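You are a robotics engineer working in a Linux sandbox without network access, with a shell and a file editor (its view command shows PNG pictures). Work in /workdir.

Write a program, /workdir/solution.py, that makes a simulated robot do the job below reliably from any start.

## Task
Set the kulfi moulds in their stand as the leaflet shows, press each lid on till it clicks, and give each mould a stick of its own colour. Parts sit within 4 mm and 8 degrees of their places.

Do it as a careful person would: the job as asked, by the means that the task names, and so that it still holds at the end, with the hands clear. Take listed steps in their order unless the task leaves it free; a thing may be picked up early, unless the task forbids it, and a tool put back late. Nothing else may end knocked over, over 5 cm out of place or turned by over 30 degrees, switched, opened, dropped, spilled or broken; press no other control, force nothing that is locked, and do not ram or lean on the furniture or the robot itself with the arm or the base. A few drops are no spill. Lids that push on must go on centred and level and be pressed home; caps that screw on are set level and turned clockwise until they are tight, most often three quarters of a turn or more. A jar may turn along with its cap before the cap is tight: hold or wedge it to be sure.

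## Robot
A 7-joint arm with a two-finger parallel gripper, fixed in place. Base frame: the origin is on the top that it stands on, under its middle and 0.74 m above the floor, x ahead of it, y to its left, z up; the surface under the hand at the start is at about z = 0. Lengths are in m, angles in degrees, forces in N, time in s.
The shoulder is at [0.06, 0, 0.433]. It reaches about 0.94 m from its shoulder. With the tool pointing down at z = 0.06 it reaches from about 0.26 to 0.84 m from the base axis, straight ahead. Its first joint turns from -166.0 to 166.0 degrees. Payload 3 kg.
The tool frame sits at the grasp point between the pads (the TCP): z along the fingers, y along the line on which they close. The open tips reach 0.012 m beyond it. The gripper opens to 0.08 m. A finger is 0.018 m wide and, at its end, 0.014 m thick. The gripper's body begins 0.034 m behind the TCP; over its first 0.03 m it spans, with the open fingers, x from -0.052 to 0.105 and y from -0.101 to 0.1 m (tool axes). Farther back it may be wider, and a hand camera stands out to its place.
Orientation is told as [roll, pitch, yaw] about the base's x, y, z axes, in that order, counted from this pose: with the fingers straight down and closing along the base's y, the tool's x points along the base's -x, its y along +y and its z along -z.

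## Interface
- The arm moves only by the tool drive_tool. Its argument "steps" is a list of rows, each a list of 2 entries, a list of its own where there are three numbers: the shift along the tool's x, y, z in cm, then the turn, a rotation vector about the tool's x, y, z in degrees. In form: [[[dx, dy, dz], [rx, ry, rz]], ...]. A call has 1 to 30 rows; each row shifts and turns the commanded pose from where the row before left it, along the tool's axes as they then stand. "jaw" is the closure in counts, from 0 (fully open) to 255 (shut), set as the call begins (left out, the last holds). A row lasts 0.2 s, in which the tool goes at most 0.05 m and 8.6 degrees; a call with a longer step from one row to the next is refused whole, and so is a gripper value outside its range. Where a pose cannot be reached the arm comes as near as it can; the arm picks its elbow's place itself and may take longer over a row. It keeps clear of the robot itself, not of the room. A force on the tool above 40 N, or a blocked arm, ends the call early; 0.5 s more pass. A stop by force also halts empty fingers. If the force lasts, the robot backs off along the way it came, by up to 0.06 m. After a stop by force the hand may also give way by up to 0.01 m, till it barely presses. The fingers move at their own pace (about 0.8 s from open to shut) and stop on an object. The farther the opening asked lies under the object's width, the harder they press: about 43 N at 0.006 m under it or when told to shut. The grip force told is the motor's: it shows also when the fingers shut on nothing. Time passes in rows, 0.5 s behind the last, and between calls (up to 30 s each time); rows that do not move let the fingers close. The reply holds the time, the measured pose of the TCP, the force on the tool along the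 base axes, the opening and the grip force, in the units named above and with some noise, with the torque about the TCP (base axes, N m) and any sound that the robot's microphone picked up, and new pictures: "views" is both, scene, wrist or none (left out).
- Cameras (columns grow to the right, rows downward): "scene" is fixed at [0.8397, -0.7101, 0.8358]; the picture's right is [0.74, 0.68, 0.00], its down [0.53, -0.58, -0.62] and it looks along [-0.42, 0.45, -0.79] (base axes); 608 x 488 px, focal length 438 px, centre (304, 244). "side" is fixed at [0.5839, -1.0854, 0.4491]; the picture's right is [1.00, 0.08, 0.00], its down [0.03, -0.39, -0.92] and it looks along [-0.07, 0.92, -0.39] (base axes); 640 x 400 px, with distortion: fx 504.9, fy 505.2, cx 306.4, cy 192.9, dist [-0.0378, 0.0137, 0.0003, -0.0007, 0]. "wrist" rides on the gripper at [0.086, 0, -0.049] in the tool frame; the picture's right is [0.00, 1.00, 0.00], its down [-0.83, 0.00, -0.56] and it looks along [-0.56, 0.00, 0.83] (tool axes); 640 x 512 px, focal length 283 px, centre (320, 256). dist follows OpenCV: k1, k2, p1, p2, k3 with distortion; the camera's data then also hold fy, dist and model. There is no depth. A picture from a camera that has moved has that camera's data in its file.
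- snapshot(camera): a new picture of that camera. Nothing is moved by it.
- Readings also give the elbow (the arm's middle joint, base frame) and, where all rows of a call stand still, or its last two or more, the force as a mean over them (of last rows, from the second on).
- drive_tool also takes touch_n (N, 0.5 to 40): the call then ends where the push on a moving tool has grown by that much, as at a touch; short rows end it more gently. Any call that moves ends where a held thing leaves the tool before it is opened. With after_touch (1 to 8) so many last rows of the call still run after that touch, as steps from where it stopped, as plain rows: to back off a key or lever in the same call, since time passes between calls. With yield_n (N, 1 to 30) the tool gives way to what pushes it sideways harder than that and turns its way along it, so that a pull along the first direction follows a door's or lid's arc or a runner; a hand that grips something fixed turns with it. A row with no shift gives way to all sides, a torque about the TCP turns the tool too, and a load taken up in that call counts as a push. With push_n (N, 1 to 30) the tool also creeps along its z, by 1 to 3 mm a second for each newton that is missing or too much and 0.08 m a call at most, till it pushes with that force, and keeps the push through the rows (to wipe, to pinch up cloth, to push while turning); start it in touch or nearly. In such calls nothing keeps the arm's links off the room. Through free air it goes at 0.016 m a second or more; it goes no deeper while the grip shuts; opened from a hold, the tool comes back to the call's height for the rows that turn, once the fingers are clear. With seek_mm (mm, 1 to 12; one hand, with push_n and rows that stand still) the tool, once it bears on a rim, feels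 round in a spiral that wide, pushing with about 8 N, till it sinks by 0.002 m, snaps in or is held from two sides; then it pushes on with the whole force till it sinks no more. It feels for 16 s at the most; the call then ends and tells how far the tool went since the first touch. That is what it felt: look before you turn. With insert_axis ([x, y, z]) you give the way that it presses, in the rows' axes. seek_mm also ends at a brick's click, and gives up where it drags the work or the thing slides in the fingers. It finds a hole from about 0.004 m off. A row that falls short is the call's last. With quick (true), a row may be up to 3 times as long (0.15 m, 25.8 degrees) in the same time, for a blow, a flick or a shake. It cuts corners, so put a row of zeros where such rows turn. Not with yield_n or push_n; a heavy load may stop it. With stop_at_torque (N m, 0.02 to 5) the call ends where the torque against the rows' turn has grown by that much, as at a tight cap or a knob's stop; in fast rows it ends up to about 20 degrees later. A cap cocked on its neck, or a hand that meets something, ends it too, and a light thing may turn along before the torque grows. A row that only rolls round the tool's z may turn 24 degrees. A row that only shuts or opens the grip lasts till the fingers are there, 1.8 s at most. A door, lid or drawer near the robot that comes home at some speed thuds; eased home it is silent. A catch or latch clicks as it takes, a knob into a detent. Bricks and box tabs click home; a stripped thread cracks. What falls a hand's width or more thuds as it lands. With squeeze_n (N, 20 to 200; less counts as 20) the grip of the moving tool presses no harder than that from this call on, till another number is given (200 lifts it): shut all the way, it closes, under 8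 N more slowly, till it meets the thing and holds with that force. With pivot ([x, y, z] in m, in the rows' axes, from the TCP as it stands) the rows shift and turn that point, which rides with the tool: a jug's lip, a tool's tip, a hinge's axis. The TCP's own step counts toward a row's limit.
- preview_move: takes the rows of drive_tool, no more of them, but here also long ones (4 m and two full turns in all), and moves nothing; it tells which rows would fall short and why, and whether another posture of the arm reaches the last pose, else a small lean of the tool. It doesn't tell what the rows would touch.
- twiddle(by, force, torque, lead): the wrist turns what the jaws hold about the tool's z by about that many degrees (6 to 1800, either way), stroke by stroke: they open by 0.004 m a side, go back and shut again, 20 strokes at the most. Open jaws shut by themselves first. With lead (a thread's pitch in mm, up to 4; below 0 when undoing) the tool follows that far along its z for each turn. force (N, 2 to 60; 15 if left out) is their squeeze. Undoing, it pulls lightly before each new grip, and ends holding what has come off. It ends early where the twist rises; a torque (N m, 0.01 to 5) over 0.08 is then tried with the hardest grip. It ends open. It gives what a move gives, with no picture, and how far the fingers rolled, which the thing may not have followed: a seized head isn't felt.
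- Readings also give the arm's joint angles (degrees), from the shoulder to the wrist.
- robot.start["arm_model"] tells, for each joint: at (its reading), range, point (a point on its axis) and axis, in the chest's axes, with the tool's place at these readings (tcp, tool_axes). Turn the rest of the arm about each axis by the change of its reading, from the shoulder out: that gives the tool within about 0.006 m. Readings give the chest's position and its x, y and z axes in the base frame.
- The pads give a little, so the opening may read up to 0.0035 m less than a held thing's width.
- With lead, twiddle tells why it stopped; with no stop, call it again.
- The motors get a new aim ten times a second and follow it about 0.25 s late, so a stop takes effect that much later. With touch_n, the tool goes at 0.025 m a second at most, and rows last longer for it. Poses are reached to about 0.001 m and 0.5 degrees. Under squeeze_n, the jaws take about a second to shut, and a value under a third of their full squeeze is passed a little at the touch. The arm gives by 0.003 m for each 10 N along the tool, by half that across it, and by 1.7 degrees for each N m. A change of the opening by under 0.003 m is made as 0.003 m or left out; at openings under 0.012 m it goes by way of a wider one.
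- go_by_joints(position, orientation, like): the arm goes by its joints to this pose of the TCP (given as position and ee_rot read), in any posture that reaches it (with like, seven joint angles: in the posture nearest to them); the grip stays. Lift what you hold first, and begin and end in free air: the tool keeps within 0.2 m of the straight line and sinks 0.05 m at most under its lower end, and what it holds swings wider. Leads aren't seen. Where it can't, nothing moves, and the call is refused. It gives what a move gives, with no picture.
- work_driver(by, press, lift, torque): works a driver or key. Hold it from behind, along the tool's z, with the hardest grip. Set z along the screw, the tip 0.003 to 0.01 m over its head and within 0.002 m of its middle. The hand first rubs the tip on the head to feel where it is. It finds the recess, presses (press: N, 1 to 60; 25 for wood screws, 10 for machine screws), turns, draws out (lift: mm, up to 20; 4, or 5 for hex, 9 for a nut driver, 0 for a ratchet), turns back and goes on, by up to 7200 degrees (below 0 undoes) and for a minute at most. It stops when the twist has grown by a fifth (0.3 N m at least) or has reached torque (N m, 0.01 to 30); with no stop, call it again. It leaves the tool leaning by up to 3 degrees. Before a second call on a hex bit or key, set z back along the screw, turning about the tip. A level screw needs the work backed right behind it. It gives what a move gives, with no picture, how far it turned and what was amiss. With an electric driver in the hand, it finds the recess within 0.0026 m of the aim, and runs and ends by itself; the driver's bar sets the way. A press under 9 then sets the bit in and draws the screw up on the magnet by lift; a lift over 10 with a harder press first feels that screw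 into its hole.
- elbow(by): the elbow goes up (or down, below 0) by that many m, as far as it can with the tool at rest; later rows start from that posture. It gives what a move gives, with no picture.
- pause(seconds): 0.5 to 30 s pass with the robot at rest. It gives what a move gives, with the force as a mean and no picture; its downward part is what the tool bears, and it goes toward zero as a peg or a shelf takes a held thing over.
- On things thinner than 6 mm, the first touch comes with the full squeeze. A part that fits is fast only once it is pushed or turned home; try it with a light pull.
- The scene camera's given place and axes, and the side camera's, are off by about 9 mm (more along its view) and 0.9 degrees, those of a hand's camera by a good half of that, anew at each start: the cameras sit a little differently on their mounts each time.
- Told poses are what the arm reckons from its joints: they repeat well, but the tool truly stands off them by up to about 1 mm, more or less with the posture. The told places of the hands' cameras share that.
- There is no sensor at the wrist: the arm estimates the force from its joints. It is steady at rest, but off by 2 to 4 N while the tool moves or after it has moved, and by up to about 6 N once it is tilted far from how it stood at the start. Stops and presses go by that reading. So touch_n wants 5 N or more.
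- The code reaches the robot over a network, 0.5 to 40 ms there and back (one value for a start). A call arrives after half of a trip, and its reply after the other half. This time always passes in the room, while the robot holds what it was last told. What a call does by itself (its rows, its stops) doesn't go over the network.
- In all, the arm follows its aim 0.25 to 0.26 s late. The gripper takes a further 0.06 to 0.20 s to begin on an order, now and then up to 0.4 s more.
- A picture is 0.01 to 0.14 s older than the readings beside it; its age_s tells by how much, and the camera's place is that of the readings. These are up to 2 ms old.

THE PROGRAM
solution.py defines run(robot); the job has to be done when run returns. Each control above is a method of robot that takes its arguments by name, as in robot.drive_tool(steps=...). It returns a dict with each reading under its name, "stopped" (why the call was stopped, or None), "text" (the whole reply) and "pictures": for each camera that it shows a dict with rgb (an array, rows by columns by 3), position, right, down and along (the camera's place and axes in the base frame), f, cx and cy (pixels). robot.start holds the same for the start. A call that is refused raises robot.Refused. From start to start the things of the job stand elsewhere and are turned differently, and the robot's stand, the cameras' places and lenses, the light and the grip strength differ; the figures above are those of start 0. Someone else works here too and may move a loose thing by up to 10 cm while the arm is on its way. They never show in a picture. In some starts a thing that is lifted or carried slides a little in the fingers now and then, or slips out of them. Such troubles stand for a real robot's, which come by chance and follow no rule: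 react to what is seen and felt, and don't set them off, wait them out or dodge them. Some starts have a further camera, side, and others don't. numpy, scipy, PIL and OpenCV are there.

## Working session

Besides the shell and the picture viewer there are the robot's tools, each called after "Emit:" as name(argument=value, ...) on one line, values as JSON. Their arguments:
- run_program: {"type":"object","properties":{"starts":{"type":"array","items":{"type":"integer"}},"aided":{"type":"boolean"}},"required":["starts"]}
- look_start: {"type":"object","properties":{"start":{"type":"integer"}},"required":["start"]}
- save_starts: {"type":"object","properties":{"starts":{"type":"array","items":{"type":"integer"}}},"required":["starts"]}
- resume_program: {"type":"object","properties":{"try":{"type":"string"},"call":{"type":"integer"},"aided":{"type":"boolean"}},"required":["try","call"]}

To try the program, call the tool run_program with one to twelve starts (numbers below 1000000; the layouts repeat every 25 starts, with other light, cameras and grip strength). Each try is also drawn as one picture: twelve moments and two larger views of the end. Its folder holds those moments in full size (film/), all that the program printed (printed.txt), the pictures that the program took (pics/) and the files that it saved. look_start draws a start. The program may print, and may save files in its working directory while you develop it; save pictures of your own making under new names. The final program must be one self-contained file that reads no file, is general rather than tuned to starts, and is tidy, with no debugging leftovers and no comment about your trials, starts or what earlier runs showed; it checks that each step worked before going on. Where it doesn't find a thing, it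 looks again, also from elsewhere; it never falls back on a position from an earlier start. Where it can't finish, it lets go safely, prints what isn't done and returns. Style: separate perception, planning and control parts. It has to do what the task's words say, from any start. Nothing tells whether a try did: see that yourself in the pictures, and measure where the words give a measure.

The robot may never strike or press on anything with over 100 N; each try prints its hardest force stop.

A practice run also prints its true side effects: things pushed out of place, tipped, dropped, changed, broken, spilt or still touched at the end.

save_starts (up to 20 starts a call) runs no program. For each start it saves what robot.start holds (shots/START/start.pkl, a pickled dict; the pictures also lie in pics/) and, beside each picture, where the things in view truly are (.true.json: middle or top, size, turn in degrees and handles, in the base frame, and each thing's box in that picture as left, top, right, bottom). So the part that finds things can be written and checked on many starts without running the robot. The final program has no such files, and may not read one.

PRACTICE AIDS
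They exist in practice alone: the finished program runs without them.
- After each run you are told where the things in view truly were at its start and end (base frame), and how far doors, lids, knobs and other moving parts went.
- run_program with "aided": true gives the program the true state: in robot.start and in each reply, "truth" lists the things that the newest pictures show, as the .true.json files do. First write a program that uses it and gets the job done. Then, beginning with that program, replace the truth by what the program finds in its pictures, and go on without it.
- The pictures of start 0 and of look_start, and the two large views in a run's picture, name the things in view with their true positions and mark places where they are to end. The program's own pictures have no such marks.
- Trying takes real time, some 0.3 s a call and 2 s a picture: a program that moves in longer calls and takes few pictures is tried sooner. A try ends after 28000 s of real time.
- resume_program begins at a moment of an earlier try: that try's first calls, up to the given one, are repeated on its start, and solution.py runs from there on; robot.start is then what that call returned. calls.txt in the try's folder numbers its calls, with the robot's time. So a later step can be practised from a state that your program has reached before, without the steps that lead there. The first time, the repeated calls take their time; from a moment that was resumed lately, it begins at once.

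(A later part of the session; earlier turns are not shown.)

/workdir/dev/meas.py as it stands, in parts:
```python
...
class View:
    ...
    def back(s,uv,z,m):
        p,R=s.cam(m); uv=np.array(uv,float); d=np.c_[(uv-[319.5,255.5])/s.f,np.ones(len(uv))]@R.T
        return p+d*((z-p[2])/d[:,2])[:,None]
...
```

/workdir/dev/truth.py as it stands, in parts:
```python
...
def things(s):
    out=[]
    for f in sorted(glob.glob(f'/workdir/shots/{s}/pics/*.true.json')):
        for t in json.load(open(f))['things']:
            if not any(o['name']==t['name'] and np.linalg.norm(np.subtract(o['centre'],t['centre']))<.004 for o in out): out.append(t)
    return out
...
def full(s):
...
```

```bash
mkdir -p /workdir/src; cd /workdir/src; cat > p0_head.py <<'E'
"""Set the kulfi moulds in their stand as the leaflet shows, press a lid on each and add its stick.

Parts: the kit and its geometry, perception, planning, control, and the job itself.
Lengths are in metres, angles in degrees, places in the base frame unless said otherwise.
"""
from dataclasses import dataclass, field

import cv2
import numpy as np
from scipy.optimize import least_squares
from scipy.spatial.transform import Rotation

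# ======================================================================================
# The kit and its geometry
# ======================================================================================

COLOURS = ("pink", "yellow", "green")
UP = np.array([0.0, 0.0, 1.0])

MOULD_HEIGHT, MOULD_RADIUS, MOULD_FOOT_RADIUS, MOULD_WALL = 0.075, 0.021, 0.014, 0.0014
LID_HEIGHT, LID_RADIUS, BOSS_HEIGHT, BOSS_RADIUS = 0.012, 0.0246, 0.004, 0.0083
STICK_LENGTH, HANDLE_LENGTH, HANDLE_RADIUS, SHAFT_RADIUS = 0.104, 0.044, 0.006, 0.0025
HEIGHT = {"mould": MOULD_HEIGHT, "lid": LID_HEIGHT, "stick": STICK_LENGTH}
RADIUS = {"mould": MOULD_RADIUS, "lid": LID_RADIUS, "stick": HANDLE_RADIUS}

STAND_HALF, STAND_TOP, STAND_FLOOR = np.array([0.105, 0.070]), 0.048, 0.006
HOLE_RADIUS, HOLE_PITCH = 0.0191, 0.068
TRAY_FLOOR, TRAY_RIM, TRAY_BAR = 0.008, 0.014, 0.044
TRAY_PITCH, LID_ROW, STICK_ROW = 0.078, -0.070, 0.062
SHEET_WIDTH, SHEET_HEIGHT, SHEET_SLOPE = 0.42, 0.297, 60.0


def turn(axis, angle):
    return Rotation.from_euler(axis, angle, degrees=True).as_matrix()


def unit(vector):
    return vector / np.linalg.norm(vector, axis=-1, keepdims=True)


def dot(a, b):
    return (a * b).sum(-1)


def azimuth(vector):
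    return float(np.degrees(np.arctan2(vector[1], vector[0])))


def wrap(angle):
    return (angle + 180.0) % 360.0 - 180.0


def at_height(point, z):
    return np.array([point[0], point[1], z])


def apart(a, b):
    """The distance of two places as seen from above."""
    return float(np.hypot(a[0] - b[0], a[1] - b[1]))


@dataclass
class Pose:
    """A frame: its origin, and its axes as columns."""
    p: np.ndarray
    R: np.ndarray

    def outward(self, points):
        return self.p + np.asarray(points, float) @ self.R.T

    def inward(self, points):
        return (np.asarray(points, float) - self.p) @ self.R

    def shifted(self, shift):
        return Pose(self.p + shift, self.R)

    def raised(self, height):
        return self.shifted(height * UP)

    @property
    def yaw(self):
        return azimuth(self.R[:, 0])


def on_bench(place, yaw):
    return Pose(at_height(place, 0.0), turn("z", yaw))


@dataclass(eq=False)
class Part:
    """An upright mould, lid or stick; top is the middle of its upper face (a lid's without the boss)."""
    kind: str
    colour: str
    top: np.ndarray

    def __str__(self):
        return f"{self.colour} {self.kind}"


@dataclass(eq=False)
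class Socket:
    """One place in the stand; row 0 is the back row, column 0 the left one."""
    row: int
    column: int
    colour: str
    parts: dict = field(default_factory=dict)

    @property
    def local(self):
        return np.array([self.column - 1.0, 0.5 - self.row, 0.0]) * HOLE_PITCH

    def __str__(self):
        return f"{('back', 'front')[self.row]} {('left', 'middle', 'right')[self.column]} place"


@dataclass
class Bench:
    """What is known of the things. The y axes of stand, trays and leaflet point to the back."""
    stand: Pose = None
    leaflet: Pose = None
    trays: list = field(default_factory=list)
    loose: list = field(default_factory=list)
    sockets: list = field(default_factory=list)

    def parts(self):
        return self.loose + [part for socket in self.sockets for part in socket.parts.values()]


class Trouble(Exception):
    """A step did not work."""

E
cat > p2_plan.py <<'E'

# ======================================================================================
# Planning: the arm's reach
# ======================================================================================

SHOULDER = np.array([0.06, 0.0, 0.433])
UPPER_ARM, FOREARM, CRANK, WRIST_SIDE, WRIST_LENGTH = 0.316, 0.384, 0.0825, 0.088, 0.207
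JOINT_LOW = np.array([-155.0, -95.0, -155.0, 36.0, -155.0, -29.0, -202.0])
JOINT_HIGH = np.array([155.0, 96.0, 155.0, 172.0, 155.0, 170.0, 112.0])
TOOL_DOWN = np.diag([-1.0, 1.0, -1.0])
ROLLS = np.radians(np.arange(JOINT_LOW[6], JOINT_HIGH[6], 2.0))


def tool_axes(heading, lean=0.0):
    """Fingers down, closing across the heading, their tips leaning ahead; the camera is behind."""
    return turn("z", heading) @ turn("y", -lean) @ TOOL_DOWN


def posture(pose):
    """The joint angles with the elbow upright that reach a pose, or None."""
    q7, branch = np.tile(ROLLS, 2), np.repeat([1.0, -1.0], len(ROLLS))
    along = pose.R[:, 2]
    side = np.outer(-np.cos(q7), pose.R[:, 0]) + np.outer(np.sin(q7), pose.R[:, 1])
    wrist = pose.p - WRIST_LENGTH * along - WRIST_SIDE * side - SHOULDER
    first, second = np.hypot(UPPER_ARM, CRANK), np.hypot(FOREARM, CRANK)
    with np.errstate(invalid="ignore"):
        q4 = (np.arccos((dot(wrist, wrist) - first ** 2 - second ** 2) / (2 * first * second))
              + np.arctan(CRANK / UPPER_ARM) + np.arctan(CRANK / FOREARM))
        cos, sin = np.cos(q4)[:, None], np.sin(q4)[:, None]
        ahead = UPPER_ARM * cos + CRANK * sin + FOREARM
        aside = CRANK * cos - UPPER_ARM * sin - CRANK
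        q6 = (np.arctan2(dot(side, wrist), wrist @ along)
              + branch * np.arccos(ahead[:, 0] / np.hypot(dot(side, wrist), wrist @ along)))
    forearm = np.outer(np.cos(q6), along) + np.sin(q6)[:, None] * side
    across = (wrist - ahead * forearm) / aside
    upper, crank = cos * forearm - sin * across, sin * forearm + cos * across
    elbow_axis, wrist_axis = np.cross(forearm, across), np.cross(side, along)
    q5 = np.arctan2(dot(np.cross(forearm, elbow_axis), wrist_axis), dot(elbow_axis, wrist_axis))
    sign = np.where(dot(upper[:, :2], crank[:, :2]) * upper[:, 2] < 0, -1.0, 1.0)
    q2 = sign * np.arccos(np.clip(upper[:, 2], -1, 1))
    q1 = np.arctan2(sign * upper[:, 1], sign * upper[:, 0])
    level = np.c_[np.cos(q2) * np.cos(q1), np.cos(q2) * np.sin(q1), -np.sin(q2)]
    q3 = np.arctan2(dot(np.cross(upper, level), crank), dot(level, crank))
    joints = np.degrees(np.c_[q1, q2, q3, q4, q5, q6, q7])
    usable = ((joints >= JOINT_LOW) & (joints <= JOINT_HIGH)).all(1) & (np.abs(elbow_axis[:, 2]) < 0.3)
    usable &= np.cross(wrist, elbow_axis)[:, 2] > 0
    if not usable.any():
        return None
    cost = np.abs(elbow_axis[:, 2]) + np.abs(q5) / 20 + np.abs(q3) / 20
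    return joints[np.where(usable, cost, np.inf).argmin()]


# ======================================================================================
# Planning: keeping clear
# ======================================================================================

def hull_points(low, high, low_end=None, high_end=None, spacing=0.006):
    """Points on a block whose (x, y) bounds go from low..high to low_end..high_end along z."""
    counts = [int(np.ceil(abs(b - a) / spacing)) + 1 for a, b in zip(low, high)]
    grid = np.stack(np.meshgrid(*[np.linspace(0, 1, n) for n in counts]), -1).reshape(-1, 3)
    grid = grid[((grid == 0) | (grid == 1)).any(1)]
    start, stop = np.tile(low, (len(grid), 1)), np.tile(high, (len(grid), 1))
    if low_end is not None:
        start[:, :2] += grid[:, 2:] * np.subtract(low_end, low[:2])
        stop[:, :2] += grid[:, 2:] * np.subtract(high_end, high[:2])
    return start + grid * (stop - start)


def ring_points(radius, heights, count=24):
    angles = np.linspace(0, 2 * np.pi, count, endpoint=False)
    return np.concatenate([np.c_[r * np.cos(angles), r * np.sin(angles), np.full(count, z)]
                           for r, z in np.broadcast(radius, heights)])


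FINGER_TIP, FINGER_HALF_WIDTH = 0.012, 0.009
HAND_BODY = np.concatenate([
    hull_points((-0.029, -0.103, -0.115), (0.029, 0.103, -0.034), (-0.019, -0.101), (0.019, 0.101), 0.009),
    hull_points((-0.052, -0.017, -0.082), (-0.030, 0.017, -0.043), spacing=0.009),
    hull_points((-0.013, -0.014, -0.013), (0.013, 0.014, 0.013), spacing=0.009) @ turn("y", -34).T
    + [0.089, 0.0, -0.062],
    np.linspace([0.03, 0.0, -0.098], [0.08, 0.0, -0.070], 7),
    ring_points(0.046, np.arange(-0.24, -0.10, 0.02))])
FINGER = np.concatenate([
    hull_points((-0.009, 0.0, -0.007), (0.009, 0.014, FINGER_TIP), (-0.009, 0.0), (0.009, 0.012), 0.005),
    hull_points((-0.0105, 0.008, -0.027), (0.0105, 0.026, -0.007), (-0.009, 0.0), (0.009, 0.014), 0.007)])


def finger_points(opening):
    finger = FINGER + [0.0, opening / 2, 0.0]
    return np.concatenate([finger, finger * [1, -1, 1]])


def part_points(kind):
    """Points on a part, counted from its top."""
    if kind == "mould":
        return ring_points(np.linspace(MOULD_RADIUS, MOULD_FOOT_RADIUS, 6), np.linspace(0, -MOULD_HEIGHT, 6), 16)
    if kind == "lid":
        return ring_points(LID_RADIUS, [0.0, -LID_HEIGHT])
    return ring_points(0.004, np.linspace(0, -STICK_LENGTH, 12), 4)


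@dataclass
class Solid:
    """A block about a frame's origin, or an upright cylinder."""
    frame: Pose
    half: np.ndarray
    cylinder: bool = False

    def distance(self, points):
        local = np.abs(self.frame.inward(points))
        if self.cylinder:
            excess = np.stack([np.hypot(local[..., 0], local[..., 1]), local[..., 2]], -1) - self.half[1:]
        else:
            excess = local - self.half
        return np.linalg.norm(np.maximum(excess, 0), axis=-1) + np.minimum(excess.max(-1), 0)


def block(frame, low, high):
    return Solid(Pose(frame.outward(np.add(low, high) / 2), frame.R), np.subtract(high, low) / 2)


def post(top, radius, height):
    return Solid(Pose(top - height / 2 * UP, np.eye(3)), np.array([radius, radius, height / 2]), True)


def sheet_frame(leaflet):
    """The leaflet's face: the origin in the middle of its lower edge, y up the slope."""
    return Pose(leaflet.p, leaflet.R @ turn("x", SHEET_SLOPE))


def obstacles(bench, without=()):
    base = on_bench((0.0, 0.0), 0.0)
    solids = [block(base, (-2, -2, -0.1), (2, 2, 0.0)),
              block(base, (-0.3, -0.22, 0.072), (0.151, 0.22, 0.10)),
              post(at_height(SHOULDER, 0.5), 0.075, 0.5),
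              block(bench.stand, (*-STAND_HALF, 0.0), (*STAND_HALF, STAND_TOP))]
    if bench.leaflet is not None:
        half = SHEET_WIDTH / 2 + 0.01
        solids.append(block(sheet_frame(bench.leaflet), (-half, 0, -0.03), (half, SHEET_HEIGHT + 0.01, 0.012)))
    for tray in bench.trays:
        solids += [block(tray, (-0.12, -0.1, 0.0), (0.12, 0.093, TRAY_FLOOR)),
                   block(tray, (-0.12, -0.1, 0.0), (0.12, -0.095, TRAY_RIM)),
                   block(tray, (-0.12, 0.088, 0.0), (0.12, 0.093, TRAY_RIM)),
                   block(tray, (-0.12, -0.1, 0.0), (-0.114, 0.093, TRAY_RIM)),
                   block(tray, (0.114, -0.1, 0.0), (0.12, 0.093, TRAY_RIM)),
                   block(tray, (-0.101, 0.049, 0.0), (0.101, 0.075, TRAY_BAR))]
        solids += [post(tray.outward([k * TRAY_PITCH, 0, TRAY_RIM]), 0.02, TRAY_RIM) for k in (-1, 0, 1)]
    for part in bench.parts():
        if part not in without:
            solids.append(post(part.top, RADIUS[part.kind], HEIGHT[part.kind]))
            if part.kind == "lid":
                solids.append(post(part.top + BOSS_HEIGHT * UP, BOSS_RADIUS, BOSS_HEIGHT))
    return solids


def clearance(solids, poses, points, enough=0.012):
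    """The least gap between the solids and the tool's points at these poses, up to enough."""
    middle = (points.min(0) + points.max(0)) / 2
    size = np.linalg.norm(points - middle, axis=1).max()
    gap = enough
    for pose in poses:
        placed, centre = pose.outward(points), pose.outward(middle)
        lowest = placed[:, 2].min()
        for solid in solids:
            summit = solid.frame.p[2] + np.abs(solid.frame.R[2]) @ solid.half
            if summit + gap > lowest and solid.distance(centre) < size + gap:
                gap = min(gap, solid.distance(placed[placed[:, 2] < summit + gap]).min())
    return gap


def between(start, end, spacing=0.02, turning=10.0):
    """Poses on the straight way from one pose to the next, the last included."""
    swing = Rotation.from_matrix(end.R @ start.R.T).as_rotvec()
    count = int(max(1, np.ceil(np.linalg.norm(end.p - start.p) / spacing),
                    np.ceil(np.degrees(np.linalg.norm(swing)) / turning)))
    return [Pose(start.p + share * (end.p - start.p), Rotation.from_rotvec(share * swing).as_matrix() @ start.R)
            for share in np.arange(1, count + 1) / count]


# ======================================================================================
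# Planning: grasps and ways
# ======================================================================================

OPENING = {"mould": 0.056, "lid": 0.061, "stick": 0.030}
LIFT = {"mould": 0.025, "lid": 0.025, "stick": 0.046}
CRUISE = {"mould": 0.205, "lid": 0.150, "stick": 0.250}
TIP_GAP = 0.0015


@dataclass
class Grasp:
    """A way to take a part: down from entry by hover to grip, and back the same way."""
    heading: float
    lean: float
    entry: Pose
    hover: Pose
    grip: Pose
    merit: float = 0.0


def grip_pose(part, heading, lean):
    axes = tool_axes(heading, lean)
    if part.kind != "lid":
        depth = 0.005 if part.kind == "mould" else 0.015
        return Pose(part.top - depth * UP - axes @ [0.0, 0.0, 0.0035], axes)
    # A lid is low: the fingers stay above the tray's rim, their lowest corner near its middle.
    corner = np.array([FINGER_HALF_WIDTH * np.sign(lean), 0.0, FINGER_TIP])
    middle = corner * [0.7 * min(1.0, abs(lean) / 20.0), 1.0, 1.0]
    low = part.top[2] - LID_HEIGHT + TRAY_RIM - TRAY_FLOOR + TIP_GAP
    return Pose(at_height(part.top - axes @ middle, low - (axes @ corner)[2]), axes)


def rate_grasp(part, solids, heading, lean):
    """The best grasp with this heading and lean, or None."""
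    grip = grip_pose(part, heading, lean)
    hover = grip.raised(LIFT[part.kind])
    if posture(grip) is None or posture(hover) is None:
        return None
    fingers = finger_points(OPENING[part.kind])
    gap = min(clearance(solids, [grip, hover], HAND_BODY),
              clearance([s for s in solids if s.frame.p[2] + s.half[2] > TRAY_RIM + 1e-4], [grip], fingers) + 0.004)
    if gap < 0.002:
        return None
    held = grip.inward(part.top + part_points(part.kind))
    everything = np.concatenate([HAND_BODY, fingers, held])
    outward = azimuth(part.top - SHOULDER)
    for out, swerve in ((0, 0), (0.04, 0), (0.08, 0), (0.08, 40), (0.08, -40), (0.13, 0), (0.13, 40), (0.13, -40)):
        entry = Pose(at_height(grip.p, CRUISE[part.kind]) + turn("z", outward + swerve)[:, 0] * out, grip.R)
        way = between(hover, entry)
        if all(posture(pose) is not None for pose in way[::-2]):
            way_gap = clearance(solids, way, everything)
            if way_gap > min(gap, 0.007) - 0.001:
                return Grasp(heading, lean, entry, hover, grip, min(gap, way_gap) - 0.01 * out)
    return None


def plan_grasps(bench, part):
    """Grasps of a loose part, the best first: roomy, upright and with the wrist far from its stops."""
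    solids = obstacles(bench, [part])
    outward = azimuth(part.top - SHOULDER)
    found = []
    for tilt in range(0, 50, 4):
        if found and max(grasp.merit for grasp in found) > 0.012 - 0.0003 * tilt - 0.002:
            break
        for lean in {tilt, -tilt}:
            for offset in range(-120, 220, 10):
                grasp = rate_grasp(part, solids, outward + offset, lean)
                if grasp:
                    grasp.merit -= 0.0003 * tilt + 0.00001 * abs(offset - 20)
                    found.append(grasp)
    return sorted(found, key=lambda grasp: -grasp.merit)

E
cat > ../dev/simbench.py <<'E'
import sys; sys.path.insert(0,'/workdir/dev')
from truth import full
def make_bench(M,s):
    np=M.np; F=full(s); b=M.Bench()
    for k in('mould','lid','stick'):
        for c,p,y in F[k]: b.loose.append(M.Part(k,c,np.r_[p,.008+M.HEIGHT[k]]))
    b.stand=M.on_bench(*F['stand'])
    for g in (F['mould'][:3],F['mould'][3:]):
        c=np.mean([e[1] for e in g],0); d=max((a[1]-e[1] for a in g for e in g),key=lambda d:d@M.turn('z',g[0][2])[:2,0])
        b.trays.append(M.on_bench(c,M.azimuth(d)))
    pat=[['yellow','green','pink'],['pink','green','yellow']]
    b.sockets=[M.Socket(r,c,pat[r][c]) for r in(0,1) for c in range(3)]
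    return b
E
cat > ../dev/plantest.py <<'E'
import sys,time,types
M=types.ModuleType('M'); sys.modules['M']=M
exec(open('/workdir/src/p0_head.py').read()+open('/workdir/src/p2_plan.py').read(),M.__dict__)
from simbench import *
import numpy as np
for s in map(int,sys.argv[1:]):
    b=make_bench(M,s); t=time.time(); line=f'{s:2d}'
    for k in('mould','lid','stick'):
        L=sorted([p for p in b.loose if p.kind==k],key=lambda p:M.apart(p.top,M.SHOULDER))
        res={}
        for i in (2,3,1,4,0,5):
            p=L[i]; G=M.plan_grasps(b,p); b.loose.remove(p)
            if G: g=G[0]; res[i]=f'{g.heading-M.azimuth(p.top-M.SHOULDER):.0f}/{g.lean}/{(g.merit+.0003*abs(g.lean))*1000:.0f}'
            else: res[i]='NONE'
        line+=' | '+' '.join(res[i] for i in (0,1,4,5))
    print(line,'%.0fs'%(time.time()-t),flush=True)
E
cd ../dev; export OMP_NUM_THREADS=1; python3 plantest.py 0 1 2 3 4 5 6 7 8 9 10 11 12 > /tmp/a.txt & python3 plantest.py 13 14 15 16 17 18 19 20 21 22 23 24 > /tmp/b.txt; wait; cat /tmp/a.txt /tmp/b.txt
```

```text
 0 | 20/0/12 50/0/12 60/0/12 0/24/10 | 190/0/10 20/0/12 20/0/12 20/24/12 | 20/0/11 20/0/12 20/0/12 20/28/12 3s
 1 | 10/0/12 -40/0/11 90/0/11 -10/16/10 | -50/0/11 20/0/12 20/0/12 10/20/12 | 20/0/12 20/0/12 20/0/12 20/20/12 3s
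 2 | 10/0/12 -40/0/11 -60/0/11 0/20/11 | -120/24/11 20/0/12 20/0/12 20/16/12 | 20/0/12 20/0/12 20/0/12 20/24/12 4s
 3 | -20/0/11 40/0/12 70/0/12 10/24/9 | -30/-28/11 20/0/12 20/0/12 170/-32/10 | 20/0/12 20/0/12 20/0/12 10/28/12 4s
 4 | 100/8/8 40/0/12 50/0/12 -10/20/11 | -30/-28/11 20/0/12 20/0/12 20/16/12 | 20/0/12 20/0/12 10/4/12 10/32/12 4s
 5 | 20/0/12 -30/0/12 90/0/11 -10/12/9 | 160/0/11 20/0/12 20/0/12 20/12/12 | 20/0/12 20/0/12 20/0/12 20/16/12 3s
 6 | 10/0/12 -40/0/11 90/0/11 -10/16/9 | 40/0/12 20/0/12 20/0/12 10/16/12 | 20/0/12 20/0/12 20/0/12 0/20/12 3s
 7 | 20/0/12 40/0/12 50/0/12 40/24/12 | 180/0/10 20/0/12 20/0/12 20/16/12 | 20/0/11 20/0/12 20/4/12 10/28/12 3s
 8 | -30/4/9 30/0/12 80/0/11 20/20/8 | -40/-28/11 20/0/12 20/0/12 0/28/12 | 20/0/12 20/0/12 20/0/12 20/20/12 4s
 9 | 20/0/12 40/0/12 60/0/12 0/24/10 | 140/0/10 20/0/12 20/0/12 20/24/12 | 20/0/12 20/0/12 20/0/12 0/24/12 3s
10 | 10/0/11 -40/0/11 -60/0/11 0/16/10 | 40/-28/12 10/0/12 20/0/12 10/16/12 | 20/0/12 20/0/12 20/0/12 0/24/12 4s
11 | 20/0/12 -20/0/12 90/0/11 0/20/9 | 150/0/11 20/0/12 20/0/12 20/20/12 | 20/0/12 20/0/12 20/0/12 20/24/12 3s
12 | -30/0/10 30/0/12 60/0/12 10/12/8 | -50/-24/7 110/0/11 20/0/12 20/12/12 | 20/0/12 20/0/12 20/0/12 20/20/12 4s
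13 | 20/0/12 40/0/12 50/0/12 -10/24/9 | 190/20/10 -10/0/12 20/0/12 10/20/12 | 20/0/11 20/0/12 20/4/12 20/36/12 4s
14 | -40/4/4 30/0/12 60/0/12 0/20/12 | -40/-24/7 110/0/11 20/0/12 10/20/12 | 20/0/12 20/0/12 20/4/12 10/32/12 5s
15 | 20/0/8 -40/0/11 -50/0/11 0/12/10 | 40/-28/10 -10/0/11 20/0/12 20/12/12 | 20/0/12 20/0/12 20/0/12 0/20/12 4s
16 | -40/0/6 30/0/12 60/0/12 10/8/9 | -50/-28/9 120/0/11 20/0/12 20/8/12 | 20/0/12 20/0/12 20/0/12 20/12/12 4s
17 | 20/0/12 -20/0/12 -60/0/11 60/0/12 | 20/-36/11 160/0/11 20/0/12 20/0/12 | 20/0/12 20/0/12 20/0/12 20/0/12 4s
18 | 10/0/12 -40/0/11 90/0/11 0/24/11 | 150/0/11 20/0/12 20/0/12 10/24/12 | 20/0/12 20/0/12 20/4/12 20/32/12 3s
19 | -40/0/3 30/0/12 70/0/12 10/24/11 | -40/-24/7 110/0/11 20/0/12 10/24/12 | 20/0/12 20/0/12 20/0/12 20/20/12 5s
20 | -30/0/6 30/0/12 60/0/12 10/12/9 | -50/-24/6 110/0/11 20/0/12 20/12/12 | 20/0/12 20/0/12 20/0/12 0/16/12 4s
21 | -20/0/12 30/0/12 60/0/12 0/24/10 | -60/-28/11 20/0/12 20/0/12 20/24/12 | 20/0/12 20/0/12 20/0/12 0/24/12 4s
22 | -30/0/9 30/0/12 70/0/12 20/16/9 | -50/-24/6 110/0/11 20/0/12 20/24/12 | 20/0/12 20/0/12 20/0/12 20/16/12 4s
23 | 20/0/5 -30/0/12 -50/0/11 0/16/9 | 50/-28/10 -110/0/11 20/0/12 20/12/12 | 20/0/12 20/0/12 20/0/12 0/24/12 5s
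24 | -30/0/7 30/0/12 60/0/12 0/20/10 | -40/-24/7 10/0/11 20/0/12 20/20/12 | 20/0/12 20/0/12 20/0/12 20/24/12 4s
```

```bash
cd /workdir/src; sed -i 's/^JOINT_LOW = .*/JOINT_LOW = np.array([-155.0, -95.0, -155.0, 36.0, -85.0, -29.0, -202.0])/; s/^JOINT_HIGH = .*/JOINT_HIGH = np.array([155.0, 96.0, 155.0, 172.0, 85.0, 170.0, 112.0])/' p2_plan.py
cat >> p2_plan.py <<'E'

@dataclass
class Hold:
    """A part in the fingers: its top and its upward axis in the tool's frame."""
    part: Part
    lean: float
    top: np.ndarray
    axis: np.ndarray

    def tool_pose(self, top, heading):
        """Where the tool has to be for the part to stand upright with its top here."""
        axes = tool_axes(heading, self.lean)
        axes = Rotation.from_rotvec(np.cross(axes @ self.axis, UP)).as_matrix() @ axes
        return Pose(top - axes @ self.top, axes)


DROP = {"mould": 0.055, "lid": 0.030, "stick": 0.075}


def carry_way(start, start_heading, end, end_heading):
    """A straight way that turns about the vertical from one heading to the other, however far that is."""
    count = int(np.ceil(max(1e-3, abs(end_heading - start_heading)) / 60))
    swing = end_heading - start_heading
    rest = Rotation.from_matrix(turn("z", -swing) @ end.R @ start.R.T).as_rotvec()
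    return [Pose(start.p + share * (end.p - start.p),
                 turn("z", share * swing) @ Rotation.from_rotvec(share * rest).as_matrix() @ start.R)
            for share in np.arange(1, count + 1) / count]


def plan_placings(bench, hold, top, start, start_heading, without=()):
    """Headings with which a held part can be carried from start and set with its top here, the best first."""
    kind = hold.part.kind
    solids = obstacles(bench, [hold.part, *without])
    points = np.concatenate([HAND_BODY, finger_points(OPENING[kind])])
    outward = azimuth(top - SHOULDER)
    rated = []
    for offset in range(-120, 220, 10):
        heading = outward + offset
        seat = hold.tool_pose(top, heading)
        over = Pose(at_height(seat.p, CRUISE[kind]), seat.R)
        way = [start] + carry_way(start, start_heading, over, heading) + [seat]
        gap = clearance(solids, [seat, seat.raised(0.02), over], points)
        if gap < 0.002:
            continue
        joints = [posture(pose) for a, b in zip(way, way[1:]) for pose in between(a, b, 0.08, 30.0)]
        if all(q is not None for q in joints):
            rated.append((gap - 0.00002 * abs(heading - start_heading) - 0.00004 * abs(joints[-1][4]), heading))
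    return [heading for _, heading in sorted(rated, reverse=True)]

E
cat > p3_ctrl.py <<'E'

# ======================================================================================
# Control
# ======================================================================================

FULL_OPENING = 0.08


def jaw_counts(opening):
    return int(round(255 * (1 - np.clip(opening / FULL_OPENING, 0, 1))))


def told_pose(reading):
    return Pose(np.array(reading["position"], float), turn("xyz", reading["ee_rot"]) @ TOOL_DOWN)


def angle_between(a, b):
    return float(np.degrees(Rotation.from_matrix(a.R.T @ b.R).magnitude()))


class Arm:
    """Moves the tool to poses in the base frame, and keeps track of the commanded pose."""

    def __init__(self, robot):
        self.robot = robot
        self.reading = robot.start
        self.aim = self.pose

    @property
    def pose(self):
        return told_pose(self.reading)

    @property
    def width(self):
        return self.reading["width"]

    def rows(self, way, step, turning):
        rows, at = [], self.aim
        for goal in way:
            for pose in between(at, goal, step, turning):
                swing = Rotation.from_matrix(at.R.T @ pose.R).as_rotvec(degrees=True)
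                rows.append(([(100 * at.inward(pose.p)).tolist(), swing.tolist()], pose))
                at = pose
        return rows

    def note(self, reading, aim):
        """Take in a reply; tell whether the tool came to its aim."""
        self.reading = reading
        arrived = (not reading["stopped"] and np.linalg.norm(self.pose.p - aim.p) < 0.004
                   and angle_between(self.pose, aim) < 2.0)
        self.aim = aim if arrived else self.pose
        return arrived

    def drive(self, way, step=0.035, turning=8.0, **options):
        """Go through these poses; tell whether the last one was reached."""
        rows = self.rows(way, step, turning)
        for first in range(0, len(rows), 30):
            batch = rows[first:first + 30]
            if not self.note(self.robot.drive_tool(steps=[row for row, _ in batch], **options), batch[-1][1]):
                return False
        return True

    def can_drive(self, way):
        reply = self.robot.preview_move(steps=[row for row, _ in self.rows(way, 1.0, 90.0)])
        return "would fall short" not in reply

    def swing_to(self, pose):
        """Go to a pose by the joints, ending with the elbow upright."""
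        angles = Rotation.from_matrix(pose.R @ TOOL_DOWN).as_euler("xyz", degrees=True)
        reply = self.robot.go_by_joints(position=pose.p.tolist(), orientation=angles.tolist(),
                                        like=posture(pose).tolist())
        return self.note(reply, pose)

    def set_jaws(self, opening, **options):
        self.drive([self.aim], jaw=jaw_counts(opening), **options)

E
cat > ../dev/ex4.py <<'E'
import pickle
def make_bench(T):
    b=Bench(); ms=[]
    for t in T:
        n=t['name'].split(); c=np.array(t['centre'])
        if n[-1]=='stand': st=(c,t['yaw'])
        elif n[-1]!='lid': b.loose.append(Part(n[-1],n[0],at_height(c,.008+HEIGHT[n[-1]])))
        if n[-1]=='mould': ms.append((c,t['yaw'])); b.loose.append(Part('lid','white',at_height(c-turn('z',t['yaw'])[:,1]*.0702,.02)))
    b.stand=on_bench(*st)
    for g in (ms[:3],ms[3:]):
        c=np.mean([e[0] for e in g],0); d=max((a[0]-e[0] for a in g for e in g),key=lambda d:d@turn('z',g[0][1])[:,0])
        b.trays.append(on_bench(c,azimuth(d)))
    pat=[['yellow','green','pink'],['pink','green','yellow']]
    b.sockets=[Socket(r,c,pat[r][c]) for r in(0,1) for c in range(3)]
    return b
def run(robot):
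    arm=Arm(robot); b=make_bench(robot.start['truth']); log=[]
    def rec(tag,pic=True):
        r=dict(arm.reading); r.pop('truth',None)
        if pic: s=robot.snapshot(camera='wrist'); r['pictures']=s['pictures']; r['truth']=s.get('truth')
        r['tag']=tag; log.append(r)
        extra=[l for l in r['text'].split('\n') if l.split(':')[0] not in ('time_s','position','ee_rot','force','ft_torque','width','grasp_force','joint angles','elbow','chest position','chest axes','joints allow a turn about the tool\'s z of')]
        print(tag,r['position'],r['ee_rot'],'F',r['force'],'w',r['width'],r['grasp_force'],extra)
    arm.drive([Pose(at_height(arm.aim.p,.34),arm.aim.R)])
    try:
      for kind in ('mould','lid','stick'):
        for row in (0,1):
          for _ in range(3):
            pend=[s for s in b.sockets if s.row==row and kind not in s.parts]
            part=min([p for p in b.loose if p.kind==kind and (kind=='lid' or p.colour in [s.colour for s in pend])],key=lambda p:abs(apart(p.top,SHOULDER)-.52))
            sock=[s for s in pend if kind=='lid' or s.colour==part.colour][0]
            base=b.stand.outward(sock.local); mt=STAND_FLOOR+MOULD_HEIGHT
            top=at_height(base,{'mould':mt,'lid':mt+.002,'stick':mt+.006+HANDLE_LENGTH}[kind])
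            for g in plan_grasps(b,part)[:10]:
                hold=Hold(part,g.lean,g.grip.inward(part.top),g.grip.R.T@UP)
                H=plan_placings(b,hold,top,g.entry,g.heading,list(sock.parts.values()))
                if H: break
            h=H[0]; print('==',part,np.round(part.top,3),'->',sock,round(g.heading),g.lean,round(h),np.round(posture(g.entry)))
            arm.set_jaws(OPENING[kind])
            arm.swing_to(g.entry.raised(.03)); arm.drive([g.entry]); rec(kind+' entry')
            seat=hold.tool_pose(top,h); over=Pose(at_height(seat.p,CRUISE[kind]),seat.R); way=carry_way(g.entry,g.heading,over,h)
            print('preview',arm.can_drive([g.hover,g.grip,g.hover,g.entry]+way+[seat]))
            arm.drive([g.hover]); rec(kind+' hover')
            arm.drive([g.grip],step=.01,touch_n=8); rec('down',False)
            arm.set_jaws(0,squeeze_n=30); rec('shut',False)
            arm.drive([g.hover],step=.012); arm.drive([g.entry]); rec(kind+' held')
            b.loose.remove(part)
            arm.drive(way); rec(kind+' over')
            arm.drive([seat.raised(DROP[kind])]); rec(kind+' above')
            if kind=='lid':
                arm.drive([seat.raised(.014)]); rec('lid near')
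                arm.drive([seat.raised(-.003)],step=.004,touch_n=6); rec('touch',False)
                arm.drive([arm.aim]*8,push_n=28,insert_axis=(arm.aim.R.T@-UP).tolist()); arm.aim=arm.pose; rec('push')
            else:
                if kind=='stick': arm.drive([seat.raised(.064)]); rec('stick near')
                arm.drive([seat.raised(-.004)],step=.006,touch_n=6); rec('touch')
            arm.set_jaws(OPENING[kind]); 
            arm.drive([arm.aim.raised(.04)]); rec(kind+' left')
            arm.drive([over.raised(.02)])
            part.top=top; sock.parts[kind]=part
    finally:
        pickle.dump(log,open('out.pkl','wb'))
E
cd ..; cat src/p0_head.py src/p2_plan.py src/p3_ctrl.py dev/ex4.py > solution.py
```

```text
(no output)
```

Emit:
run_program(starts=[0], aided=true)

```text
start 0: the program crashed; ended at 193 s after 209 calls; force stops 0; side effects: none; picture: runs/007_start0/film.png
truly, at the start (base frame, m): kulfi stand middle [0.474, -0.279, 0.024], turned -41.0 degrees; yellow kulfi mould middle [0.323, -0.066, 0.046], turned -38.0 degrees; yellow kulfi stick middle [0.423, -0.065, 0.06], turned -38.0 degrees; green kulfi mould middle [0.385, -0.114, 0.046], turned -38.0 degrees; green kulfi stick middle [0.3, 0.031, 0.06], turned -38.0 degrees; pink kulfi mould middle [0.262, -0.018, 0.046], turned -38.0 degrees; pink kulfi stick middle [0.36, -0.018, 0.06], turned -38.0 degrees; pink kulfi mould middle [0.689, -0.444, 0.046], turned -50.0 degrees; pink kulfi stick middle [0.786, -0.465, 0.06], turned -50.0 degrees; green kulfi mould middle [0.739, -0.504, 0.046], turned -50.0 degrees; green kulfi stick middle [0.686, -0.344, 0.06], turned -50.0 degrees; yellow kulfi mould middle [0.639, -0.384, 0.046], turned -50.0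 degrees; yellow kulfi stick middle [0.737, -0.404, 0.06], turned -50.0 degrees; mould lid middle [0.219, -0.074, 0.016], turned -38.0 degrees; mould lid middle [0.28, -0.122, 0.016], turned -38.0 degrees; mould lid middle [0.342, -0.169, 0.016], turned -38.0 degrees
truly, at the end (base frame, m): kulfi stand middle [0.474, -0.279, 0.024], turned -41.0 degrees; yellow kulfi mould middle [0.504, -0.349, 0.046], turned -42.0 degrees; yellow kulfi stick middle [0.423, -0.065, 0.06], turned -38.0 degrees; green kulfi mould middle [0.497, -0.254, 0.046], turned -67.0 degrees; green kulfi stick middle [0.3, 0.031, 0.06], turned -38.0 degrees; pink kulfi mould middle [0.4, -0.26, 0.046], turned -50.0 degrees; pink kulfi stick middle [0.361, -0.018, 0.06], turned -38.0 degrees; pink kulfi mould middle [0.548, -0.298, 0.046], turned -66.0 degrees; pink kulfi stick middle [0.786, -0.465, 0.06], turned -50.0 degrees; green kulfi mould middle [0.452, -0.305, 0.046], turned 78.0 degrees; green kulfi stick middle [0.686, -0.344, 0.06], turned -50.0 degrees; yellow kulfi mould middle [0.445, -0.209, 0.046], turned -55.0 degrees; yellow kulfi stick middle [0.737, -0.404, 0.06], turned -50.0 degrees; mould lid middle [0.219, -0.074, 0.016], turned -38.0 degrees; mould lid middle [0.28, -0.122, 0.016], turned -38.0 degrees; mould lid middle [0.497, -0.254, 0.082], turned -26.0 degrees
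 -0.1] F [-1.6, -0.1, 0.2] w 0.0477 25.8 []
touch [0.4969, -0.2534, 0.0944] [0.1, -0.2, -0.1] F [-1.6, -0.3, 1.0] w 0.0477 25.4 ["stopped in row 5: the force on the tool changed by as much as was asked; the commanded pose now lies on the row's line, as far along as the tool got"]
push [0.4978, -0.2537, 0.0891] [0.0, -0.5, -0.1] F [-6.5, 2.8, 29.5] w 0.0477 25.7 ['mean force: [-5.19, 2.37, 22.57]', 'heard: snap']
lid left [0.4964, -0.2534, 0.1177] [0.0, 0.0, -0.1] F [-0.9, 0.1, -0.6] w 0.0607 0.1 []
== white lid [ 0.635 -0.489  0.02 ] -> back right place -20 0 -1 [-40.  59.   0.  69.  -0.  52. -20.]
lid entry [0.6346, -0.4889, 0.1501] [0.0, -0.2, -20.2] F [-2.4, -1.2, 0.8] w 0.0607 0.1 []
preview True
lid hover [0.6354, -0.4895, 0.0525] [0.0, -0.2, -20.2] F [-1.8, -1.7, -0.6] w 0.0607 0.1 []
down [0.6353, -0.4891, 0.0272] [0.0, -0.2, -20.2] F [-2.1, -0.2, 0.9] w 0.0607 0.1 []
shut [0.6354, -0.4891, 0.0273] [0.0, -0.2, -20.2] F [-2.3, -0.2, 0.8] w 0.0477 26.8 ['mean force: [-2.26, -0.2, 0.85]']
lid held [0.635, -0.4888, 0.1496] [0.0, -0.1, -20.2] F [-1.6, 0.0, -0.8] w 0.0477 27.5 []
lid over [0.547, -0.2976, 0.15] [0.2, 0.0, -1.5] F [-2.2, -1.1, -0.4] w 0.0477 27.1 []
lid above [0.5479, -0.2979, 0.1205] [0.1, 0.0, -1.5] F [-1.9, 0.1, 1.0] w 0.0477 27.2 []
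lid near [0.5478, -0.2981, 0.1048] [0.0, -0.1, -1.5] F [-2.0, -0.3, -0.1] w 0.0477 26.9 []
touch [0.5477, -0.2978, 0.0948] [0.0, 0.0, -1.5] F [-1.8, -0.2, 0.0] w 0.0477 27.4 ["stopped in row 5: the force on the tool changed by as much as was asked; the commanded pose now lies on the row's line, as far along as the tool got"]
push [0.55, -0.2986, 0.0895] [0.0, -0.4, -1.3] F [-7.0, 4.6, 26.0] w 0.0481 24.6 ['mean force: [-6.38, 4.05, 22.42]', 'heard: snap']
lid left [0.5471, -0.2978, 0.1169] [0.0, -0.1, -1.3] F [-1.7, -1.3, -0.6] w 0.0611 0.2 []
== white lid [ 0.28  -0.121  0.02 ] -> front left place -9 0 3 [ 41.  10. -48. 172.  76.   7. -74.]
Traceback (most recent call last):
  File "solution.py", line 548, in run
    arm.swing_to(g.entry.raised(.03)); arm.drive([g.entry]); rec(kind+' entry')
    ~~~~~~~~~~~~^^^^^^^^^^^^^^^^^^^^^
  File "solution.py", line 503, in swing_to
    like=posture(pose).tolist())
         ^^^^^^^^^^^^^^^^^^^^
AttributeError: 'NoneType' object has no attribute 'tolist'
```

```bash
cd /workdir; grep -E "^(==|shut|touch|push|preview F)" runs/007_start0/printed.txt | cut -c1-125 | head -24; sed -i 's/arm.swing_to(g.entry.raised(.03)); arm.drive(\[g.entry\]);/arm.swing_to(g.entry);/' dev/ex4.py; cat src/p0_head.py src/p2_plan.py src/p3_ctrl.py dev/ex4.py > solution.py
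```

```text
== yellow mould [ 0.639 -0.384  0.083] -> back left place -14 0 -18 [-34.  41.  -0.  92.   0.  47. -20.]
shut [0.6391, -0.384, 0.0814] [0.0, -0.1, -13.7] F [-1.6, -1.1, 1.4] w 0.0414 27.4 ['mean force: [-1.53, -1.18, 1.3]']
touch [0.4447, -0.2088, 0.0816] [0.1, 0.2, -18.4] F [-0.1, -0.9, 0.4] w 0.0414 27.5 ["stopped in row 10: the force on the too
== green mould [ 0.385 -0.114  0.083] -> back middle place 41 0 10 [-19.  -4.  -0. 166.  -0.  17. -60.]
shut [0.3849, -0.1138, 0.0817] [0.0, -0.1, 40.8] F [-0.5, -0.1, 0.2] w 0.0407 25.7 ['mean force: [-0.43, -0.22, 0.21]']
touch [0.4969, -0.2531, 0.0812] [0.0, 0.0, 10.0] F [-1.0, -0.2, 0.8] w 0.0407 25.3 ["stopped in row 10: the force on the tool
== pink mould [ 0.689 -0.444  0.083] -> back right place 25 0 9 [-35.  57.   0.  64.  -0.  59. -60.]
shut [0.6887, -0.4438, 0.0815] [0.0, 0.1, 24.7] F [-1.7, -0.1, 0.6] w 0.0403 25.7 ['mean force: [-1.67, -0.06, 0.48]']
touch [0.5479, -0.2983, 0.0815] [0.1, 0.3, 8.6] F [-2.8, 0.3, -0.2] w 0.0403 25.3 ["stopped in row 10: the force on the tool 
== yellow mould [ 0.323 -0.066  0.083] -> front right place 36 0 32 [-14.  -8.   0. 172.   0.  16. -50.]
shut [0.3228, -0.0659, 0.0816] [0.1, 0.0, 35.8] F [-0.1, -0.8, -0.1] w 0.0407 25.9 ['mean force: [-0.23, -0.79, 0.22]']
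touch [0.5036, -0.349, 0.0816] [-0.1, -0.1, 31.9] F [-1.7, -0.3, -0.1] w 0.0403 25.9 ["stopped in row 10: the force on the to
== pink mould [ 0.262 -0.018  0.083] -> front left place 15 -8 3 [-23.  -6.   3. 167.  -9.  26. -26.]
shut [0.2628, -0.0182, 0.0813] [0.1, 7.8, 15.0] F [-2.3, 0.1, 0.7] w 0.0414 28.1 ['mean force: [-2.39, 0.21, 0.89]']
touch [0.4014, -0.2598, 0.0811] [0.0, 7.9, 2.6] F [-1.8, -1.0, 0.2] w 0.0414 28.7 ["stopped in row 10: the force on the tool 
== green mould [ 0.739 -0.504  0.083] -> front middle place -37 24 92 [-37.  62.  -0.  63.   0.  31.   0.]
shut [0.7378, -0.5028, 0.0815] [-0.2, -24.0, -36.4] F [-2.8, -0.1, 0.7] w 0.0403 25.9 ['mean force: [-2.77, -0.04, 0.66]']
touch [0.4521, -0.306, 0.0816] [-0.1, -24.2, 92.0] F [-1.9, -0.5, 0.3] w 0.0403 25.8 ["stopped in row 10: the force on the to
== white lid [ 0.585 -0.429  0.02 ] -> back left place -19 0 2 [-39.  45.  -0.  95.   0.  40. -20.]
shut [0.5853, -0.4289, 0.0276] [0.0, 0.0, -19.2] F [-1.4, -1.1, -0.1] w 0.0477 27.0 ['mean force: [-1.35, -1.11, -0.19]']
touch [0.4453, -0.2087, 0.095] [0.0, -0.1, 1.4] F [-1.9, -0.5, 0.3] w 0.0477 26.3 ["stopped in row 5: the force on the tool c
push [0.4467, -0.2094, 0.0892] [0.0, -0.3, 1.5] F [-4.3, 2.9, 27.6] w 0.0477 24.6 ['mean force: [-3.62, 1.58, 21.91]', 'heard
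== white lid [ 0.342 -0.169  0.02 ] -> back middle place -11 0 0 [-31.   9.   0. 167.  -0.   5. -20.]
shut [0.3422, -0.1692, 0.0272] [0.2, 0.1, -10.9] F [-1.5, -1.2, -0.3] w 0.0477 25.0 ['mean force: [-1.57, -1.24, -0.29]']
```

Emit:
run_program(starts=[3], aided=true)

```text
start 3: the program ran to its end; ended at 412 s after 409 calls; force stops 8, the hardest at 404 N; side effects: none; picture: runs/008_start3/film.png
truly, at the start (base frame, m): kulfi stand middle [0.523, 0.186, 0.024], turned 4.0 degrees; yellow kulfi mould middle [0.27, 0.191, 0.046], turned 0.0 degrees; yellow kulfi stick middle [0.348, 0.253, 0.06], turned 0.0 degrees; green kulfi mould middle [0.348, 0.191, 0.046], turned 0.0 degrees; green kulfi stick middle [0.192, 0.253, 0.06], turned 0.0 degrees; pink kulfi mould middle [0.192, 0.191, 0.046], turned 0.0 degrees; pink kulfi stick middle [0.27, 0.252, 0.06], turned 0.0 degrees; pink kulfi mould middle [0.814, 0.186, 0.046], turned 4.0 degrees; pink kulfi stick middle [0.888, 0.252, 0.06], turned 4.0 degrees; green kulfi mould middle [0.892, 0.192, 0.046], turned 4.0 degrees; green kulfi stick middle [0.732, 0.243, 0.06], turned 4.0 degrees; yellow kulfi mould middle [0.736, 0.181, 0.046], turned 4.0 degrees; yellow kulfi stick middle [0.81, 0.248, 0.06], turned 4.0 degrees; mould lid middle [0.192, 0.121, 0.016], turned 0.0 degrees; mould lid middle [0.27, 0.121, 0.016], turned 0.0 degrees; mould lid middle [0.348, 0.121, 0.016], turned 0.0 degrees
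truly, at the end (base frame, m): kulfi stand middle [0.523, 0.186, 0.024], turned 4.0 degrees; yellow kulfi mould middle [0.353, 0.334, 0.018], turned 125.0 degrees; yellow kulfi stick middle [0.346, 0.235, 0.06], turned -4.0 degrees; green kulfi mould middle [0.556, 0.013, 0.018], turned 127.0 degrees; green kulfi stick middle [0.536, 0.17, 0.052], turned 22.0 degrees; pink kulfi mould middle [0.875, 0.164, 0.026], turned -139.0 degrees; pink kulfi stick middle [0.267, 0.239, 0.06], turned -3.0 degrees; pink kulfi mould middle [0.323, 0.143, 0.027], turned -106.0 degrees; pink kulfi stick middle [0.478, 0.156, 0.052], turned 87.0 degrees; green kulfi mould middle [0.239, 0.145, 0.028], turned -71.0 degrees; green kulfi stick middle [0.736, 0.245, 0.06], turned 5.0 degrees; yellow kulfi mould middle [0.452, 0.216, 0.048], turned 5.0 degrees; yellow kulfi stick middle [0.601, 0.176, 0.052], turned -34.0 degrees; mould lid middle [0.177, 0.113, 0.016], turned -2.0 degrees; mould lid middle [0.257, 0.107, 0.016], turned -12.0 degrees; mould lid middle [0.322, 0.103, 0.016], turned -28.0 degrees
 8, the hardest at 404 N']
down [0.8099, 0.2482, 0.1008] [-0.2, 0.0, 38.5] F [-0.3, -0.2, 1.1] w 0.0298 0.1 ['stops so far: 8, the hardest at 404 N']
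shut [0.8101, 0.2478, 0.1009] [-0.3, 0.0, 38.4] F [-0.3, -0.3, 1.3] w 0.012 26.4 ['mean force: [-0.22, -0.42, 1.19]', 'stops so far: 8, the hardest at 404 N']
stick held [0.8102, 0.2478, 0.2504] [-0.2, 0.0, 38.4] F [0.1, -0.8, 0.1] w 0.012 26.6 ['stops so far: 8, the hardest at 404 N']
stick over [0.5925, 0.1562, 0.2497] [-0.1, 0.0, 36.3] F [-0.1, -0.1, 1.5] w 0.012 27.1 ['stops so far: 8, the hardest at 404 N']
stick above [0.5935, 0.1568, 0.1945] [-0.1, 0.0, 36.4] F [-0.7, -1.9, 1.7] w 0.012 26.5 ['stops so far: 8, the hardest at 404 N']
stick near [0.5934, 0.1568, 0.1834] [-0.1, 0.1, 36.4] F [0.3, -1.0, 1.7] w 0.012 26.8 ['stops so far: 8, the hardest at 404 N']
touch [0.5933, 0.1568, 0.1152] [-0.1, 0.1, 36.4] F [-0.3, -0.3, 0.8] w 0.012 27.0 ['stops so far: 8, the hardest at 404 N']
stick left [0.5927, 0.1564, 0.1554] [-0.1, 0.0, 36.4] F [0.4, -0.3, 1.5] w 0.03 0.0 ['stops so far: 8, the hardest at 404 N']
== pink stick [0.888 0.252 0.112] -> front left place 27 28 50 [ 16.  61.   1.  59.   7.  33. -16.]
stick entry [0.887, 0.2513, 0.2498] [-0.2, -27.9, 26.9] F [-1.5, -1.0, 1.4] w 0.03 0.0 ['stops so far: 8, the hardest at 404 N']
preview True
stick hover [0.8863, 0.2512, 0.1459] [-0.2, -28.0, 26.9] F [0.1, -0.9, 1.4] w 0.03 0.1 ['stops so far: 8, the hardest at 404 N']
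down [0.886, 0.2508, 0.1002] [-0.2, -28.0, 26.9] F [-0.3, -0.1, 2.7] w 0.03 0.2 ['stops so far: 8, the hardest at 404 N']
shut [0.886, 0.2508, 0.1001] [-0.2, -28.0, 26.9] F [-0.2, 0.0, 2.8] w 0.0112 26.7 ['mean force: [-0.3, -0.05, 2.7]', 'stops so far: 8, the hardest at 404 N']
stick held [0.8861, 0.2512, 0.2504] [-0.2, -27.9, 26.9] F [-0.9, -1.7, 0.8] w 0.0112 27.6 ['stops so far: 8, the hardest at 404 N']
stick over [0.4564, 0.1452, 0.25] [0.1, -27.8, 50.3] F [-0.5, -0.1, 1.4] w 0.0112 26.9 ['stops so far: 8, the hardest at 404 N']
stick above [0.4565, 0.1461, 0.1943] [0.1, -27.9, 50.4] F [0.4, 0.4, 0.0] w 0.0112 27.0 ['stops so far: 8, the hardest at 404 N']
stick near [0.4565, 0.1459, 0.1835] [0.1, -27.9, 50.4] F [0.6, -0.2, 0.8] w 0.0112 26.9 ['stops so far: 8, the hardest at 404 N']
touch [0.4561, 0.1455, 0.1155] [0.1, -27.9, 50.3] F [0.7, -1.2, 1.2] w 0.0112 27.2 ['stops so far: 8, the hardest at 404 N']
stick left [0.4557, 0.1457, 0.155] [0.1, -27.9, 50.3] F [-0.1, -0.7, 2.2] w 0.0302 0.0 ['stops so far: 8, the hardest at 404 N']
```

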